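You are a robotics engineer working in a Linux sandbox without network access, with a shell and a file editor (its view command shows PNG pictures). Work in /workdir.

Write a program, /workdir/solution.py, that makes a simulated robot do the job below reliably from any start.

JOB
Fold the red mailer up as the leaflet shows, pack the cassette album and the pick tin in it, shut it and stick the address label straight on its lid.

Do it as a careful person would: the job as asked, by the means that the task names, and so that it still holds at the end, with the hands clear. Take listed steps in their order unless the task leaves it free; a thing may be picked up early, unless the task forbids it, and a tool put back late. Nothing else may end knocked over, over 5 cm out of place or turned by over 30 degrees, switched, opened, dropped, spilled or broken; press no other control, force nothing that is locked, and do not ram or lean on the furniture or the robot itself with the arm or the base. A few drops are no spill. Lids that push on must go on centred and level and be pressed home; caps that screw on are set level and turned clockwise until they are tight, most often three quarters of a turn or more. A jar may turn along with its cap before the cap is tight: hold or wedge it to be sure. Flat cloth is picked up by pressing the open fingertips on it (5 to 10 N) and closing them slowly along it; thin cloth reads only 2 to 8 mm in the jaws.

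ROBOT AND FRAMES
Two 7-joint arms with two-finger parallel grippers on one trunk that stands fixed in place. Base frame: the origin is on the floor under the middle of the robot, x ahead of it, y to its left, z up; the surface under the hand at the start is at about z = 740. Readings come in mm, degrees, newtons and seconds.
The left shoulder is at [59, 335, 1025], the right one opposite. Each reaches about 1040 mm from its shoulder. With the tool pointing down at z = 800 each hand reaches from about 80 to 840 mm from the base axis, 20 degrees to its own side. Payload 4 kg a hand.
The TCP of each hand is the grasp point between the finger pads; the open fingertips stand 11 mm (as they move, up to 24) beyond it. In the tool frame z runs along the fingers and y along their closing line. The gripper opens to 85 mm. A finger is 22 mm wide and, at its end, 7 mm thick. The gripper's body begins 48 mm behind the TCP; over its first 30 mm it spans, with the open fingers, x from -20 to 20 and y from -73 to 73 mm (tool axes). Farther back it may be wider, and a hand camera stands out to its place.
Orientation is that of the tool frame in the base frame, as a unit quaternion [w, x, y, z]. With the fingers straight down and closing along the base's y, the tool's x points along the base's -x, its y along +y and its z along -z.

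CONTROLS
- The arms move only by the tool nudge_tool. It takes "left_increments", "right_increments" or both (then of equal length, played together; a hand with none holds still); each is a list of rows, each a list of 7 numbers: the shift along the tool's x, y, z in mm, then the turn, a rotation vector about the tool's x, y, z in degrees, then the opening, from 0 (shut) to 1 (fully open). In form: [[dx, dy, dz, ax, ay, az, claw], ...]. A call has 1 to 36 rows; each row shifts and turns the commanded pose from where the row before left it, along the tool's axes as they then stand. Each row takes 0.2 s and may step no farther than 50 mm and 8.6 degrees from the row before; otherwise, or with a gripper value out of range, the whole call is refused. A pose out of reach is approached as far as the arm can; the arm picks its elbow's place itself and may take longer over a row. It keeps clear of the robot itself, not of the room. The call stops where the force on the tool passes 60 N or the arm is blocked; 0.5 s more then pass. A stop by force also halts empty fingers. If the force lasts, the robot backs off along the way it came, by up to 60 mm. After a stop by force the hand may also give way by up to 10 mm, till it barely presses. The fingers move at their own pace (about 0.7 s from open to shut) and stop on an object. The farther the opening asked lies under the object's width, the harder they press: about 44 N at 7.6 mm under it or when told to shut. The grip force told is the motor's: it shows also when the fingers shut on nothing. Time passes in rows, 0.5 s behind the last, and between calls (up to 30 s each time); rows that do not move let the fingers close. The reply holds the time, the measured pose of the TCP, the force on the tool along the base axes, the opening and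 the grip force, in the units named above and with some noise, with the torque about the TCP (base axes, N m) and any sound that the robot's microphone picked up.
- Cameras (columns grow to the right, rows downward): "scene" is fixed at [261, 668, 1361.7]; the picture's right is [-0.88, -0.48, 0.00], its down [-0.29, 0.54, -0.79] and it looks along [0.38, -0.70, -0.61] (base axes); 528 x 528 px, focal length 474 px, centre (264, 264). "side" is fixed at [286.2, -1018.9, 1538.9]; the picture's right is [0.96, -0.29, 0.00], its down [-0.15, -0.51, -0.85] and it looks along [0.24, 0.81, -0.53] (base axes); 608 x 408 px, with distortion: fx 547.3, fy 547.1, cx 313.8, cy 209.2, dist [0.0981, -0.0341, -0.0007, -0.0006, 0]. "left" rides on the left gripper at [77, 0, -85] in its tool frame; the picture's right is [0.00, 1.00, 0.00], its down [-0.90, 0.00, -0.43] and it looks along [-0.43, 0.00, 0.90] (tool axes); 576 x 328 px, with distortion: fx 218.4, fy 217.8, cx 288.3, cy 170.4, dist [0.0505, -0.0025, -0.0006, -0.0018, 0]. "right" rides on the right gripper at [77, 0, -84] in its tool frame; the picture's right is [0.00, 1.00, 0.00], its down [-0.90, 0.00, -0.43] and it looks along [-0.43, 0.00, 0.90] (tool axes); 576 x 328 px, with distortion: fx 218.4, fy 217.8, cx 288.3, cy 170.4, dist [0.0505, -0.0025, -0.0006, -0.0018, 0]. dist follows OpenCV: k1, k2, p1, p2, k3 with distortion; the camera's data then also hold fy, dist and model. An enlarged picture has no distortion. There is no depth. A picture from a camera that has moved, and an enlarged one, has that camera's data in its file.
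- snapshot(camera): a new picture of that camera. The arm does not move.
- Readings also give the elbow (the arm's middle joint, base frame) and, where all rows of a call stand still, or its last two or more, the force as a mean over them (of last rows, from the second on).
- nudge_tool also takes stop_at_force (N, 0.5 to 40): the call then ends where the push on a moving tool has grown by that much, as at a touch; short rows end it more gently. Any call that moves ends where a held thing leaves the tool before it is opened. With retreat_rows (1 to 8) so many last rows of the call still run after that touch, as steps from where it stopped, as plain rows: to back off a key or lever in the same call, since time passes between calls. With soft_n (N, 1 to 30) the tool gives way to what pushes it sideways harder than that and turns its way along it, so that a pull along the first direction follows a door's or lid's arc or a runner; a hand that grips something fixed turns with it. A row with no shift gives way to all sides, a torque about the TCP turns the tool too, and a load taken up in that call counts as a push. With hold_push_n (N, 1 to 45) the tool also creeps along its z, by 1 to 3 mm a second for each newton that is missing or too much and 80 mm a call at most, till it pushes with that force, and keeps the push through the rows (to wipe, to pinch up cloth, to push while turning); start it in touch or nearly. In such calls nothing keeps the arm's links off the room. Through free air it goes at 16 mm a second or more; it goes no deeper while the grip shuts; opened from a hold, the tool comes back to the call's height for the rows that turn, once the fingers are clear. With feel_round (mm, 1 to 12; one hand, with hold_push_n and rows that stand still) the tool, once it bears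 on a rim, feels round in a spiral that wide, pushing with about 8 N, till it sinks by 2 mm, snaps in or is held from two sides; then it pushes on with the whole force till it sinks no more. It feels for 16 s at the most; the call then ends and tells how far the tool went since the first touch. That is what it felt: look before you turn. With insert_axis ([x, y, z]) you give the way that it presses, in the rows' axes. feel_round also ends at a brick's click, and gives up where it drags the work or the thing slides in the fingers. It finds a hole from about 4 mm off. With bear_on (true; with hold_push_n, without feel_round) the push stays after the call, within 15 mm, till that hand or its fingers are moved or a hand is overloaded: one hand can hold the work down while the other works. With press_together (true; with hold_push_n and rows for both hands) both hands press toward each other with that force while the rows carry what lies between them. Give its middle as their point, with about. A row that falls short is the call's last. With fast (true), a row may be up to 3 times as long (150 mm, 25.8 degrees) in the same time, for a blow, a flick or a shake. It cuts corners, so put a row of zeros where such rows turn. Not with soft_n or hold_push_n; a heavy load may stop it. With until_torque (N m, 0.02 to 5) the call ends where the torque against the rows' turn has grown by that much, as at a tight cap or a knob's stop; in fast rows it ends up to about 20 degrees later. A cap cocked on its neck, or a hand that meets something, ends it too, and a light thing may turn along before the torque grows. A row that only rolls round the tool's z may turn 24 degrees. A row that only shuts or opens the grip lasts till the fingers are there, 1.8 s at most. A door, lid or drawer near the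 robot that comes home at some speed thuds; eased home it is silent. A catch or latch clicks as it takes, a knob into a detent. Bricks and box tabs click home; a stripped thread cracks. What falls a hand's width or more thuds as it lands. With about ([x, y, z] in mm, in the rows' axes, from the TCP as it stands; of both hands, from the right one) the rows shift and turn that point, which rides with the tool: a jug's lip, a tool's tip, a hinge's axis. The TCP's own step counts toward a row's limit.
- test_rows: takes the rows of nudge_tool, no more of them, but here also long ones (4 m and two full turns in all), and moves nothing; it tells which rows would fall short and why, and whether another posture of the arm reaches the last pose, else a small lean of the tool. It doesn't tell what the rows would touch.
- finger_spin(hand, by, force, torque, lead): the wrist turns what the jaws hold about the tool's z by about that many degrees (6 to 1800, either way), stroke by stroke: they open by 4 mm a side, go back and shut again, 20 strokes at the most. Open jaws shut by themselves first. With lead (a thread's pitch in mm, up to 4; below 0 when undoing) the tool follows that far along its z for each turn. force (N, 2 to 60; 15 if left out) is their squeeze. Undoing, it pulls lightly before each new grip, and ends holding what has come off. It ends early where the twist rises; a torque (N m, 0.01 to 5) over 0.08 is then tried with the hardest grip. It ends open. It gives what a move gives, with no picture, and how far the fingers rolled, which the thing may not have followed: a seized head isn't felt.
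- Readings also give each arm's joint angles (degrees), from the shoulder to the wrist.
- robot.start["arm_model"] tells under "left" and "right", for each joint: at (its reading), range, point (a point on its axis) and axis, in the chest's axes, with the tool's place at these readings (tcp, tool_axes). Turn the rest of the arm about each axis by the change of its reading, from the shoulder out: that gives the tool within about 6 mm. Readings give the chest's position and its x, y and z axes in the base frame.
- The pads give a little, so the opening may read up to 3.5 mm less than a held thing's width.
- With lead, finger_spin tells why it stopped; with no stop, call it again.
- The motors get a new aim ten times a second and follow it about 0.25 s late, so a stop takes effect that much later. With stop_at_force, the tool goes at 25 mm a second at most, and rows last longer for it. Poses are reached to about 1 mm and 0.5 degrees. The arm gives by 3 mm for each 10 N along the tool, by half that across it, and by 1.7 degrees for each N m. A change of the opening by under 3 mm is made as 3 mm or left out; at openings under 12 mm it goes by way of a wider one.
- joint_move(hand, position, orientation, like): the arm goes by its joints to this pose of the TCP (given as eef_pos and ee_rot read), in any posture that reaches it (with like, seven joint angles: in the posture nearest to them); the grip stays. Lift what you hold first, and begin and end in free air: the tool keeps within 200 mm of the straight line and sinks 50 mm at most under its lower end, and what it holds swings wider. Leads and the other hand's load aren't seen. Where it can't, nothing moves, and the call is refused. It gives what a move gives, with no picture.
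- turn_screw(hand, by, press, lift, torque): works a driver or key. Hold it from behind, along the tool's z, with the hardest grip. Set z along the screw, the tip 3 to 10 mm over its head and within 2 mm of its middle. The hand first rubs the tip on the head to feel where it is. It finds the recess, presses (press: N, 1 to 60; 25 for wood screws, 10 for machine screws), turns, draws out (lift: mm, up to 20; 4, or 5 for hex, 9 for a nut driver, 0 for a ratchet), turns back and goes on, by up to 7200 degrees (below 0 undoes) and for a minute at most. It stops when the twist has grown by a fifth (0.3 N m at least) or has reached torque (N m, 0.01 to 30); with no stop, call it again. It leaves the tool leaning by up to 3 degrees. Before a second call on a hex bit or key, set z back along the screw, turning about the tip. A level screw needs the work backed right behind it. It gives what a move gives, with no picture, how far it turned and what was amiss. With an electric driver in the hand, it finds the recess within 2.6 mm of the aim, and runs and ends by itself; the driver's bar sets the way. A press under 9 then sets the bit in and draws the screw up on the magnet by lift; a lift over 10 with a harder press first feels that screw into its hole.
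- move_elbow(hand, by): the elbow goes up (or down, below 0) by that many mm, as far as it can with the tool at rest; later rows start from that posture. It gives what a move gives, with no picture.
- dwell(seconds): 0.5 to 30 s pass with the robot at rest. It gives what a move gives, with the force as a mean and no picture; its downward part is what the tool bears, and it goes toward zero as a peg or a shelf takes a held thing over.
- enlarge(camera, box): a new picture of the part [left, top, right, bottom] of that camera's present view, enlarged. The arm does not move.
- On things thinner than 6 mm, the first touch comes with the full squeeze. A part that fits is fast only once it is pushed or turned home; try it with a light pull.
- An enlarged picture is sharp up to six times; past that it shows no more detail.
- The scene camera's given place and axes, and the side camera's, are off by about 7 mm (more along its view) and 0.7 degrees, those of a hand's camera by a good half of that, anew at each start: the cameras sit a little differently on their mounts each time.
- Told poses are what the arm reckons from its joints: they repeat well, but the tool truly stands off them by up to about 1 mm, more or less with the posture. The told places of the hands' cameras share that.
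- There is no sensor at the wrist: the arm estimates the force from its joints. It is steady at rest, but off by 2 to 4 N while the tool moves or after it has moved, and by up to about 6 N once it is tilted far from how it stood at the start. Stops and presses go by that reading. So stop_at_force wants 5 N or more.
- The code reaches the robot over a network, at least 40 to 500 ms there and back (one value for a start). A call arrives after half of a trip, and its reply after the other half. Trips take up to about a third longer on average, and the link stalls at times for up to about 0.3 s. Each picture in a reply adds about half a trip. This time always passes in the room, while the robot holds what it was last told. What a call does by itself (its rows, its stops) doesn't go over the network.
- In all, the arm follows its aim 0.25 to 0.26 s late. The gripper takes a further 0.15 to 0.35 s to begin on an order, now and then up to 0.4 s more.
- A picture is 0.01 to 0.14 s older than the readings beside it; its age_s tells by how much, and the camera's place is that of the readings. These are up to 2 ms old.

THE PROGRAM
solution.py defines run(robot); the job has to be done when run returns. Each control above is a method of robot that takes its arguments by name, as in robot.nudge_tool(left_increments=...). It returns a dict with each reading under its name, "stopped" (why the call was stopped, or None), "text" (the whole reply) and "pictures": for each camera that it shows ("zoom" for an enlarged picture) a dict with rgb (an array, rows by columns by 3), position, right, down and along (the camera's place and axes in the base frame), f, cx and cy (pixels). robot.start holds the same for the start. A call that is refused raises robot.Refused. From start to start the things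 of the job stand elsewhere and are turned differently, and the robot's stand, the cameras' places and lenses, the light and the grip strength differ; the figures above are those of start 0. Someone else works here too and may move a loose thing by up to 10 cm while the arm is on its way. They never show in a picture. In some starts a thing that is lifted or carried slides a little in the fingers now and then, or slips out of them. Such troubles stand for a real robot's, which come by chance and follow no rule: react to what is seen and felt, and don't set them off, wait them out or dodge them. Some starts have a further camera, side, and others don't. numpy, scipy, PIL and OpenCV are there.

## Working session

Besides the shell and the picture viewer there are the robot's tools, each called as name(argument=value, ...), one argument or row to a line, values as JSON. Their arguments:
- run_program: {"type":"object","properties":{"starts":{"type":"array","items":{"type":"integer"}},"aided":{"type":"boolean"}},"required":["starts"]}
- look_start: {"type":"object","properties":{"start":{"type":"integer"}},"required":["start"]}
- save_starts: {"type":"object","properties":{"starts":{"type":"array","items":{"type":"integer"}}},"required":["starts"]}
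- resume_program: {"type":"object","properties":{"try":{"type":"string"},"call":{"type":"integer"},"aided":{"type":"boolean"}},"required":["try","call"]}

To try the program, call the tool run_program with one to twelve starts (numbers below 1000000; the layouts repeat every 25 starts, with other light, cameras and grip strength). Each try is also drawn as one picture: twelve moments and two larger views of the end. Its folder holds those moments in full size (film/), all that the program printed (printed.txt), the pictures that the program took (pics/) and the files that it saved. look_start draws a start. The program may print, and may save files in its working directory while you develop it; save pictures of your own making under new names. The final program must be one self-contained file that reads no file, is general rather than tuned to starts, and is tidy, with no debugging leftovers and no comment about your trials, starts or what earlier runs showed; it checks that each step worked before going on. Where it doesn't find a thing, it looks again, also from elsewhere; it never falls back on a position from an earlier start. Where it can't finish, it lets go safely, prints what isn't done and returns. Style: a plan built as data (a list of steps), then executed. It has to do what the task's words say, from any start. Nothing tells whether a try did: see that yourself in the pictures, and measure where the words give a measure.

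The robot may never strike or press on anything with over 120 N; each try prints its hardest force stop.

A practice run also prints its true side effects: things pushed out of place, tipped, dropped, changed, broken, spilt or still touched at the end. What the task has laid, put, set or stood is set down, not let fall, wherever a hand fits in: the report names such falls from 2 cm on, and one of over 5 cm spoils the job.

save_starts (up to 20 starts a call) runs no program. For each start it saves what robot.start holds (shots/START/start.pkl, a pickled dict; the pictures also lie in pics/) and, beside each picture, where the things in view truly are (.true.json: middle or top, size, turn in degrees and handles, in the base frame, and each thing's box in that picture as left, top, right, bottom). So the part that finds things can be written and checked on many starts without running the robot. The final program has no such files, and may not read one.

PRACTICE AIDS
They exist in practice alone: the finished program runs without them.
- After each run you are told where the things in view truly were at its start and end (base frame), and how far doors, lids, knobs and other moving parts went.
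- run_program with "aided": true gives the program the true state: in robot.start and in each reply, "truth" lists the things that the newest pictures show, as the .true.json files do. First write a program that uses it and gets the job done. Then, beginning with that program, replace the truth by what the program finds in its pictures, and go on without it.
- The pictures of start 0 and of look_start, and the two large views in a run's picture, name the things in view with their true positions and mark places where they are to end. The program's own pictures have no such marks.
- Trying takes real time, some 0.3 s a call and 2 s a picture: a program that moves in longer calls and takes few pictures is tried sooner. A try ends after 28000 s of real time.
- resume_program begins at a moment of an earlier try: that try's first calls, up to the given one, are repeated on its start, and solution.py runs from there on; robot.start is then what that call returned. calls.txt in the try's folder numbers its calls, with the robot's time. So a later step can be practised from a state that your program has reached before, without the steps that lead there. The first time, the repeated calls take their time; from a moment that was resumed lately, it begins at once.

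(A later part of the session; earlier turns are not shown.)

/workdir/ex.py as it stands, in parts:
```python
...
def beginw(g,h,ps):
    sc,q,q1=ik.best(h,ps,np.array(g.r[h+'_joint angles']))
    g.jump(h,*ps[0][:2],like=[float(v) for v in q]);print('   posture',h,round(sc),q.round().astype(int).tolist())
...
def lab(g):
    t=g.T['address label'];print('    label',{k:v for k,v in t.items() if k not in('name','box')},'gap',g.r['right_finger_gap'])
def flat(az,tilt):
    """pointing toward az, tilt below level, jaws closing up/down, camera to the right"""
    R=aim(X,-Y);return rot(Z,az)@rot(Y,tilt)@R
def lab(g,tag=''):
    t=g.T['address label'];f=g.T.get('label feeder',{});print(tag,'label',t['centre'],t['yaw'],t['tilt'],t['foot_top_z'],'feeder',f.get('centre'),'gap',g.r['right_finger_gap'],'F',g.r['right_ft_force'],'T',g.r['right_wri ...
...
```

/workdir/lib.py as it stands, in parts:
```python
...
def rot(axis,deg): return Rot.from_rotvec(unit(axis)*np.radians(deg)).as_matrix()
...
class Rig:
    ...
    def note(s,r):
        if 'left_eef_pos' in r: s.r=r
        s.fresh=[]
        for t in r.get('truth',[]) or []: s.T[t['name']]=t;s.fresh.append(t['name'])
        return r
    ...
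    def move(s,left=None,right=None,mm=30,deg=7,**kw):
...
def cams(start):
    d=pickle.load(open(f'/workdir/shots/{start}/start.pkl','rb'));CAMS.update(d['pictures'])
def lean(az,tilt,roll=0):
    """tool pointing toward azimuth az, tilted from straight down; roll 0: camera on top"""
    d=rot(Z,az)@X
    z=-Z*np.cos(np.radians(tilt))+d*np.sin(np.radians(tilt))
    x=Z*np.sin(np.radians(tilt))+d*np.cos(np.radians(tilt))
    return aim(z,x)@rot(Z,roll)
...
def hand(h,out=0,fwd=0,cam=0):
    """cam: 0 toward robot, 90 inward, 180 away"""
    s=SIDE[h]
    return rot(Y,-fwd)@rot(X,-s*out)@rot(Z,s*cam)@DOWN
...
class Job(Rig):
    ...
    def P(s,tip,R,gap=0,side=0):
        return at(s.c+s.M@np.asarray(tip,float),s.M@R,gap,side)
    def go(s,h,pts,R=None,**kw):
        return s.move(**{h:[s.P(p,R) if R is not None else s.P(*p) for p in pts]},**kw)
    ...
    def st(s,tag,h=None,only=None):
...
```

View /workdir/view/sheet.png

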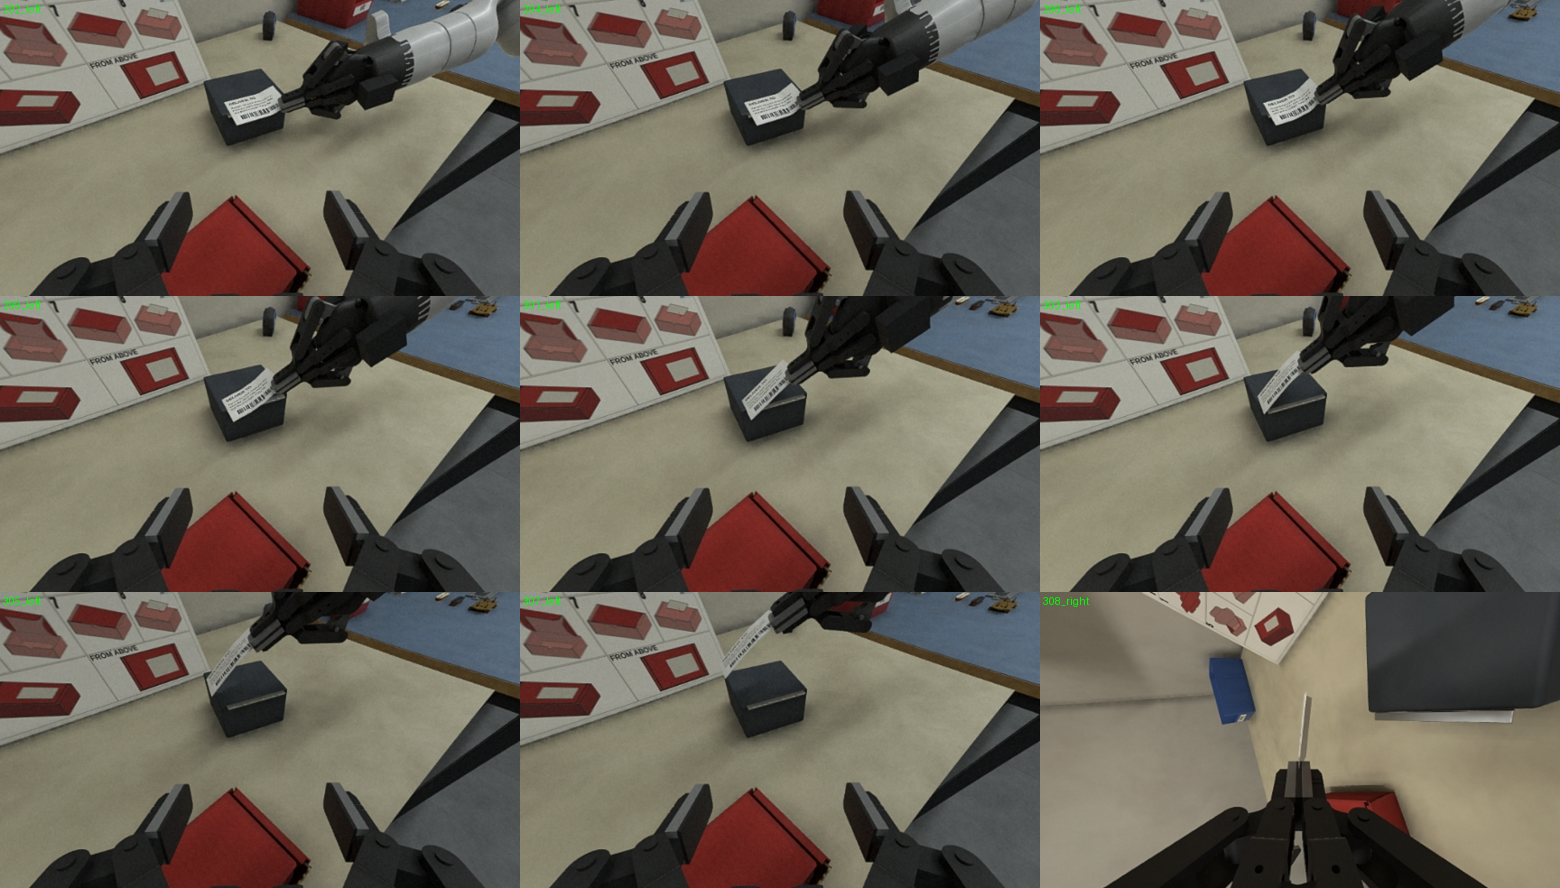

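```bash
cd /workdir; cat >> ex.py <<'EOF'
def labelpose(t,dz=0,gap=0,A=75,tip=(-21,-32,0),tt=None,back=0):
    Q=rot(X,-t);e=np.array([0,45,0.]);p=e+Q@(np.array(tip,float)-e)
    R=rot(X,-(t if tt is None else tt))@flat(A,0)
    return (p+[3,0,52+dz]-rot(Z,A)@X*back,R,gap)
def stick(g):
    H=['left','right'];RL=hand('left',12,0,0)
    def S(t): g.note(g.robot.snapshot(camera='left'));lab(g,t);g.st('',H)
    g.go('right',[labelpose(15,70)],mm=20);g.go('right',[labelpose(15,25)],mm=8);S('over')
    g.go('right',[labelpose(15,8)],mm=3);S('8')
    g.go('right',[labelpose(12,1,tt=20)],mm=3);S('1')
    g.go('left',[([3,60,130],RL,0)]*2+[([3,36,65],RL,0)]);g.go('left',[([3,36,48],RL,0)],mm=3);S('dab')
    g.go('right',[labelpose(8.5,1,tt=24)],mm=3);S('low')
    g.go('left',[([3,10,48],RL,0)],mm=3);S('wipe')
    g.go('right',[labelpose(9.5,1,12,tt=24)]*4);S('open')
    g.go('right',[labelpose(9.5,1,12,tt=24,back=b) for b in(8,16,30)],mm=3);S('back')
    g.go('right',[labelpose(9.5,40,12,tt=24,back=100)]);S('away')
    g.go('left',[([3,-40,48],RL,0)],mm=3);S('wipe')
    g.go('left',[([3,-40,70],RL,0),([0,0,170],hand('left',0),85)]);S('end')
EOF
cat > solution.py <<'EOF'
import sys;sys.path[:0]=['/workdir','/workdir/tools']
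from ex import *
def run(robot):
    g=Job(robot);cams(22);g.note(robot.snapshot(camera='left'));g.g['right']=0
    g.c=np.array([569,2,740.]);g.M=rot(Z,4);g.T.setdefault('red mailer',dict(centre=[569,2,741],yaw=-86,tilt=0))
    g.move(left=[([520,150,950],lean(-40,45),85)])
    beginw(g,'left',[g.P([-10,90,190],hand('left',25),85),g.P([3,36,48],hand('left',12),0)])
    stick(g)
EOF
```

```text
(no output)
```

resume_program(
  try="064_start22",
  call=252,
  aided=true,
)

```text
start 22: the program ran to its end; ended at 794 s after 27 calls; force stops 0; side effects: none; picture: runs/065_start22/film.png
truly, at the start (base frame, mm): red mailer middle [633.0, 1.0, 741.0], turned -85.0 degrees; cassette album middle [741.0, 218.0, 774.0], turned -69.0 degrees; red mailer inside top [637.0, 2.0, 743.0], turned -85.0 degrees; pick tin middle [746.0, 333.0, 750.0], turned -102.0 degrees; address label middle [728.0, -198.0, 816.0], turned -106.0 degrees; red mailer left inner wall middle [619.0, 172.0, 741.0], turned to 0.0 degrees (shut 90.0, open 0.0); red mailer left front ear middle [546.0, 103.0, 741.0], turned to -0.0 degrees (shut 90.0, open 0.0); red mailer left wall top middle [621.0, 144.0, 741.0], turned to 0.0 degrees (shut 90.0, open 0.0); red mailer left outer wall middle [624.0, 115.0, 741.0], turned to -0.0 degrees (shut 90.0, open 0.0); red mailer left back ear middle [702.0, 116.0, 741.0], turned to 0.0 degrees (shut 90.0, open 0.0); red mailer right front ear middle [565.0, -113.0, 741.0], turned to -0.0 degrees (shut 90.0, open 0.0); red mailer front wall middle [555.0, -5.0, 741.0], turned to 0.0 degrees (shut 90.0, open 0.0); red mailer right wall top middle [646.0, -141.0, 741.0], turned to 0.0 degrees (shut 90.0, open 0.0); red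 mailer right outer wall middle [643.0, -112.0, 741.0], turned to -0.0 degrees (shut 90.0, open 0.0); red mailer right inner wall middle [648.0, -169.0, 741.0], turned to 0.0 degrees (shut 90.0, open 0.0); red mailer left lid wing middle [783.0, 110.0, 741.0], turned to 0.0 degrees (shut 90.0, open 0.0)
truly, at the end (base frame, mm): red mailer middle [572.0, -49.0, 741.0], turned -87.0 degrees; address label middle [576.0, -50.0, 792.0], turned -89.0 degrees; red mailer right wall top middle [576.0, -134.0, 792.0], turned to 91.0 degrees (shut 90.0, open 0.0); red mailer right front ear middle [543.0, -135.0, 768.0], turned to 89.4 degrees (shut 90.0, open 0.0); red mailer right outer wall middle [576.0, -137.0, 767.0], turned to 89.4 degrees (shut 90.0, open 0.0); red mailer right lid wing middle [581.0, -126.0, 772.0], turned to 89.2 degrees (shut 90.0, open 0.0); red mailer right inner wall middle [576.0, -130.0, 767.0], turned to 88.2 degrees (shut 90.0, open 0.0); red mailer lid middle [577.0, -48.0, 790.0], turned to 96.6 degrees (shut 90.0, open 0.0); red mailer front wall middle [516.0, -51.0, 767.0], turned to 84.9 degrees (shut 90.0, open 0.0); red mailer tuck flap middle [523.0, -51.0, 766.0], turned to 82.0 degrees (shut 90.0, open 0.0); red mailer left wall top middle [568.0, 37.0, 792.0], turned to 93.1 degrees (shut 90.0, open 0.0); red mailer left lid wing middle [573.0, 24.0, 772.0], turned to 103.3 degrees (shut 90.0, open 0.0); red mailer left inner wall middle [568.0, 33.0, 767.0], turned to 86.1 degrees (shut 90.0, open 0.0); red mailer left outer wall middle [567.0, 40.0, 767.0], turned to 89.4 degrees (shut 90.0, open 0.0); red mailer left front ear middle [535.0, 35.0, 768.0], turned to 89.4 degrees (shut 90.0, open 0.0); red mailer back wall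 middle [628.0, -46.0, 767.0], turned to 85.9 degrees (shut 90.0, open 0.0)
truly, parts that move: red mailer left inner wall turns from 90 (shut) to 0 (open) degrees: 0 at the start, 0 to 86.1 on the way, 86.1 at the end; red mailer left front ear turns from 90 (shut) to 0 (open) degrees: -0 at the start, -0 to 89.4 on the way, 89.4 at the end; red mailer left wall top turns from 90 (shut) to 0 (open) degrees: 0 at the start, 0 to 93.1 on the way, 93.1 at the end; red mailer left outer wall turns from 90 (shut) to 0 (open) degrees: -0 at the start, -0 to 89.4 on the way, 89.4 at the end; red mailer left back ear turns from 90 (shut) to 0 (open) degrees: 0 at the start, 0 to 0 on the way, 0 at the end; red mailer right front ear turns from 90 (shut) to 0 (open) degrees: -0 at the start, -0 to 90 on the way, 89.4 at the end; red mailer front wall turns from 90 (shut) to 0 (open) degrees: 0 at the start, 0 to 84.9 on the way, 84.9 at the end; red mailer right wall top turns from 90 (shut) to 0 (open) degrees: 0 at the start, 0 to 91 on the way, 91 at the end
7. ] e2  
low label [573.0, 2.0, 802.0] -88.0 17 [790.0, 814.0] feeder [779.0, -213.0, 777.0] gap 0.4 F [-0.7, -0.8, 7.9] T [-0.66, 0.26, -0.44] None
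776  box[569, 2, 741] 4 0 | BW=86 FW=85 L=97 LFE=89 LIW=86 LLW=103 LOW=89 LWT=93 RFE=89 RIW=88 RLW=89 ROW=89 RWT=91 TF=82 | l[ 2.6 34.8 52.1] F[ 0.  -1.4  8.5] e4 r[-17.3 -30.7  66.3] F[-0.7 -0.8  7.9] e2  
wipe label [573.0, 1.0, 802.0] -88.0 16 [790.0, 814.0] feeder [779.0, -213.0, 777.0] gap 0.4 F [-0.3, -2.1, 7.7] T [-0.67, 0.31, -0.44] None
779  box[569, 1, 741] 4 0 | BW=86 FW=85 L=97 LFE=89 LIW=86 LLW=103 LOW=89 LWT=93 RBE=89 RFE=89 RIW=88 RLW=89 ROW=89 RWT=91 TF=82 | l[ 4.8 13.2 52.5] F[-0.8  6.2  9.2] e6 r[-17.1 -31.6  66.2] F[-0.3 -2.1  7.7] e2  
open label [573.0, 2.0, 804.0] -88.0 9 [790.0, 818.0] feeder [779.0, -213.0, 777.0] gap 10.5 F [0.9, -1.1, 10.2] T [-0.45, 0.35, -0.29] None
781  box[569, 1, 741] 4 0 | BW=86 FW=85 L=97 LFE=89 LIW=86 LLW=103 LOW=89 LWT=93 RBE=89 RFE=89 RIW=88 RLW=89 ROW=89 RWT=91 TF=82 | l[ 4.8 12.7 52.3] F[-0.3  5.8  9. ] e5 r[-17.4 -29.2  70.1] F[ 0.9 -1.1 10.2] e5  
back label [573.0, -1.0, 793.0] -88.0 5 [790.0, 796.0] feeder [779.0, -213.0, 777.0] gap 12.0 F [-1.9, -1.1, 2.7] T [-0.25, 0.14, -0.33] None
785  box[569, 1, 741] 4 0 | BW=86 FW=85 L=97 LFE=89 LIW=86 LLW=103 LOW=89 LWT=93 RBE=89 RFE=89 RIW=88 RLW=89 ROW=89 RWT=91 TF=82 | l[ 4.7 12.3 52.3] F[-0.6  5.4  9.1] e5 r[-26.8 -59.9  67. ] F[-1.9 -1.1  2.7] e2  
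away label [573.0, -1.0, 793.0] -88.0 5 [790.0, 796.0] feeder [779.0, -213.0, 777.0] gap 12.0 F [-2.4, -1.3, 3.6] T [-0.55, 0.25, -0.34] None
787  box[569, 1, 741] 4 0 | BW=86 FW=85 L=97 LFE=89 LIW=86 LLW=103 LOW=89 LWT=93 RBE=89 RFE=89 RIW=88 RLW=89 ROW=89 RWT=91 TF=82 | l[ 4.7 12.2 52.3] F[-0.5  5.6  9.3] e5 r[ -44.1 -127.7  105.9] F[-2.4 -1.3  3.6] e1  
wipe label [576.0, -50.0, 792.0] -89.0 3 [790.0, 793.0] feeder [779.0, -213.0, 777.0] gap 12.0 F [-2.4, -1.3, 3.8] T [-0.57, 0.25, -0.34] None
792  box[569, 1, 741] 4 0 | BW=86 FW=85 L=97 LFE=89 LIW=86 LLW=103 LOW=89 LWT=93 RBE=89 RFE=89 RIW=88 RLW=89 ROW=89 RWT=91 TF=82 | l[  4.2 -38.8  52.2] F[0.4 3.2 8.5] e4 r[ -44.2 -127.7  106. ] F[-2.4 -1.3  3.8] e2  
end label [576.0, -50.0, 792.0] -89.0 2 [790.0, 794.0] feeder [779.0, -213.0, 777.0] gap 12.0 F [-2.6, -1.4, 3.3] T [-0.54, 0.16, -0.36] None
794  box[572, -49, 741] 3 0 | FW=85 L=97 LFE=89 LIW=86 LLW=103 LOW=89 LWT=93 RBE=89 RFE=89 RIW=88 RLW=89 ROW=89 RWT=91 TF=82 | l[ -0.4   0.2 170.2] F[-0.4  1.3  2.2] e1 r[ -44.1 -127.7  105.9] F[-2.6 -1.4  3.3] e1
```

```bash
cd /workdir; ls; wc -l lib.py ex.py solution.py tools/*; cat lib.py
```

```text
__pycache__
ex.py
lib.py
pics
runs
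shots
solution.py
start0
tools
view
    137 lib.py
    448 ex.py
      8 solution.py
      0 tools/__pycache__
     16 tools/cam.py
     36 tools/geo.py
     52 tools/ik.py
     23 tools/kin.py
      2 tools/last.sh
     12 tools/sheet.py
     19 tools/summ.py
    753 total
import numpy as np, json, time, re
from scipy.spatial.transform import Rotation as Rot
np.set_printoptions(precision=1,suppress=True,linewidth=150)
def unit(v):
    v=np.asarray(v,float);return v/np.linalg.norm(v)
def quat(R):
    x,y,z,w=Rot.from_matrix(R).as_quat(); return [float(w),float(x),float(y),float(z)]
def mat(q): return Rot.from_quat([q[1],q[2],q[3],q[0]]).as_matrix()
def rot(axis,deg): return Rot.from_rotvec(unit(axis)*np.radians(deg)).as_matrix()
def aim(z,x):
    z=unit(z);x=unit(np.asarray(x,float)-z*np.dot(x,z));return np.column_stack([x,np.cross(z,x),z])
X,Y,Z=np.eye(3)
DOWN=aim(-Z,-X)
def tiplen(gap):
    return 11+np.sqrt(57.5**2-(gap/2-5.6)**2)-44.0
class Rig:
    def __init__(s,robot):
        s.robot=robot;s.T={};s.said={};s.cmd={};s.g={};s.note(robot.start);s.sync()
        for h in('left','right'): s.g[h]=min(1,s.r[h+'_finger_gap']/85)
    def note(s,r):
        if 'left_eef_pos' in r: s.r=r
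        s.fresh=[]
        for t in r.get('truth',[]) or []: s.T[t['name']]=t;s.fresh.append(t['name'])
        return r
    def pose(s,h): return np.array(s.r[h+'_eef_pos']),mat(s.r[h+'_ee_rot'])
    def sync(s,*hs):
        for h in hs or('left','right'): s.cmd[h]=s.pose(h)
    def say(s,tag=''):
        r=s.r
        print(f"[{r['time_s']}] {tag} stop={r['stopped']}")
        for h in('left','right'):
            p,R=s.pose(h)
            if h in s.said and np.abs(s.said[h]-p).max()<.35 and 'still' not in tag: continue
            s.said[h]=p
            print('   ',h[0],p,'err',p-s.cmd[h][0],'ang %.1f'%np.degrees(Rot.from_matrix(R.T@s.cmd[h][1]).magnitude()),'F',np.array(r[h+'_ft_force']),'gap',r[h+'_finger_gap'],'q',np.array(r[h+'_joint angles']).round().astype(int))
        extra=[l for l in r['text'].split('\n') if not l.startswith(('left_','right_','chest','time_s','left joints','right joints'))]
        if extra: print('    TEXT',extra)
    def angles(s,tag=''):
        sh=lambda n:''.join(w[0] for w in n.replace('red mailer ','').split()).upper()
        m=s.T['red mailer']
        print('    ',tag,m['centre'],m['yaw']+90,m['tilt'],' '.join(f"{k}={v}" for k,v in sorted((sh(n),s.T[n]['now']) for n in s.fresh if 'now' in s.T[n])))
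    def jump(s,h,p,R,like=None):
        kw={} if like is None else {'like':list(like)}
        s.note(s.robot.joint_move(hand=h,position=[float(v) for v in p],orientation=quat(R),**kw))
        s.cmd[h]=(np.array(p,float),R)
    def steps(s,cur,goals,mm,deg):
        """poses of all rows from cur through the goals, the hands in step"""
        out=[]
        for goal in goals:
            rv={h:Rot.from_matrix(cur[h][1].T@goal[h][1]).as_rotvec() for h in goal}
            k=max(1,*(int(np.ceil(max(np.linalg.norm(goal[h][0]-cur[h][0])/mm,np.degrees(np.linalg.norm(rv[h]))/deg)-1e-6)) for h in goal))
            for t in np.arange(1,k+1)/k:
                out.append({h:(cur[h][0]+(goal[h][0]-cur[h][0])*t,cur[h][1]@Rot.from_rotvec(rv[h]*t).as_matrix(),cur[h][2]+(goal[h][2]-cur[h][2])*t) for h in goal})
            cur=goal
        return out
    def move(s,left=None,right=None,mm=30,deg=7,**kw):
        paths={'left':left or [],'right':right or []}
        now=lambda:{h:(*s.cmd[h],s.g[h]) for h in paths}
        goal=now();goals=[]
        for i in range(max(map(len,paths.values()))):
            goal=dict(goal)
            for h,w in paths.items():
                if i<len(w):
                    p,R,g=(list(w[i])+[None]*3)[:3];p0,R0,g0=goal[h]
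                    goal[h]=(p0 if p is None else np.asarray(p,float),R0 if R is None else R,g0 if g is None else g/85)
            goals.append(goal)
        todo=s.steps(now(),goals,mm,deg);hs=[h for h in paths if paths[h]]
        for _ in range(20):
            part=todo[:36];rows={}
            for h in hs:
                ps=[now()[h]]+[t[h] for t in part]
                rows[h+'_increments']=[[*map(float,a[1].T@(b[0]-a[0])),*map(float,np.degrees(Rot.from_matrix(a[1].T@b[1]).as_rotvec())),float(b[2])] for a,b in zip(ps,ps[1:])]
            r=s.note(s.robot.nudge_tool(**rows,**kw))
            if r['stopped']:
                n=int(re.search(r'row (\d+)',r['stopped']).group(1)) if 'row' in r['stopped'] else 1
                s.sync()
                for h in hs: s.g[h]=part[n-1][h][2]
                if 'left the tool' not in r['stopped']: print('STOP',r['stopped']);return r
                hs=list(paths);todo=s.steps(now(),todo[n-1:n],min(mm,8),deg)+todo[n:]
            else:
                for h in paths: s.cmd[h]=part[-1][h][:2];s.g[h]=part[-1][h][2]
                if 'hold_push_n' in kw: s.sync(*hs)
                todo=todo[36:]
                if not todo: break
        return r
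    def zoom(s,cam,P,half=200):
        p=s.robot.start['pictures'][cam] if cam in s.robot.start.get('pictures',{}) else CAMS[cam]
        d=np.asarray(P,float)-p['position'];z=d@p['along']
        u=p['cx']+p['f']*(d@p['right'])/z;v=p['cy']+p['f']*(d@p['down'])/z;w=p['f']*half/z
        H,W=(528,528) if cam=='scene' else (408,608)
        return s.note(s.robot.enlarge(camera=cam,box=[int(max(0,u-w)),int(max(0,v-w)),int(min(W,u+w)),int(min(H,v+w))]))
CAMS={}
def at(tip,R,gap=0,side=0):
    """TCP pose that puts the fingertip at tip"""
    return (np.asarray(tip,float)-R[:,2]*tiplen(gap)-R[:,1]*side*gap/2,R,gap)
import pickle
def cams(start):
    d=pickle.load(open(f'/workdir/shots/{start}/start.pkl','rb'));CAMS.update(d['pictures'])
def lean(az,tilt,roll=0):
    """tool pointing toward azimuth az, tilted from straight down; roll 0: camera on top"""
    d=rot(Z,az)@X
    z=-Z*np.cos(np.radians(tilt))+d*np.sin(np.radians(tilt))
    x=Z*np.sin(np.radians(tilt))+d*np.cos(np.radians(tilt))
    return aim(z,x)@rot(Z,roll)
def frame(g):
    m=g.T['red mailer'];c=np.array([*m['centre'][:2],740.]);yaw=m['yaw']+90
    return c,rot(Z,yaw)
SIDE={'left':1,'right':-1}
def hand(h,out=0,fwd=0,cam=0):
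    """cam: 0 toward robot, 90 inward, 180 away"""
    s=SIDE[h]
    return rot(Y,-fwd)@rot(X,-s*out)@rot(Z,s*cam)@DOWN
TIP=np.array([[a*11,b*7,0] for a in(1,-1) for b in(1,-1)]+[[a*8,b*13,-6.5] for a in(1,-1) for b in(1,-1)],float)
def touch(R,p,n):
    n=unit(n);return np.asarray(p,float)-n*max(TIP@R.T@n)
def cs(a): return np.cos(np.radians(a)),np.sin(np.radians(a))
class Job(Rig):
    def look(s):
        s.c,s.M=frame(s)
    def P(s,tip,R,gap=0,side=0):
        return at(s.c+s.M@np.asarray(tip,float),s.M@R,gap,side)
    def go(s,h,pts,R=None,**kw):
        return s.move(**{h:[s.P(p,R) if R is not None else s.P(*p) for p in pts]},**kw)
    def hop(s,h,tip,R,like=None):
        s.jump(h,*s.P(tip,R)[:2],like=like)
    def tip(s,h):
        p,R=s.pose(h);return s.M.T@(p+R[:,2]*tiplen(s.r[h+'_finger_gap'])-s.c)
    def st(s,tag,h=None,only=None):
        sh=lambda n:''.join(w[0] for w in n.replace('red mailer ','').split()).upper()
        m=s.T['red mailer'];r=s.r
        a=' '.join(f"{k}={v:.0f}" for k,v in sorted((sh(n),s.T[n]['now']) for n in s.fresh if 'now' in s.T[n] and abs(s.T[n]['now'])>.5))
        t=''
        for k in ([h] if isinstance(h,str) else h or []):
            t+=f" {k[0]}{s.tip(k)} F{np.array(r[k+'_ft_force'])} e{np.linalg.norm(s.pose(k)[0]-s.cmd[k][0]):.0f}"
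        snd=[l for l in r['text'].split('\n') if 'sound' in l.lower() or 'click' in l.lower() or 'short' in l.lower()]
        print(f"{r['time_s']:.0f} {tag} box{np.array(m['centre']).astype(int).tolist()} {m['yaw']+90:.0f} {m['tilt']} | {a} |{t}",r['stopped'] or '',snd or '')
    def q(s,h): print('   q',h,np.array(s.r[h+'_joint angles']).round().astype(int).tolist())wc: tools/__pycache__: Is a directory
```

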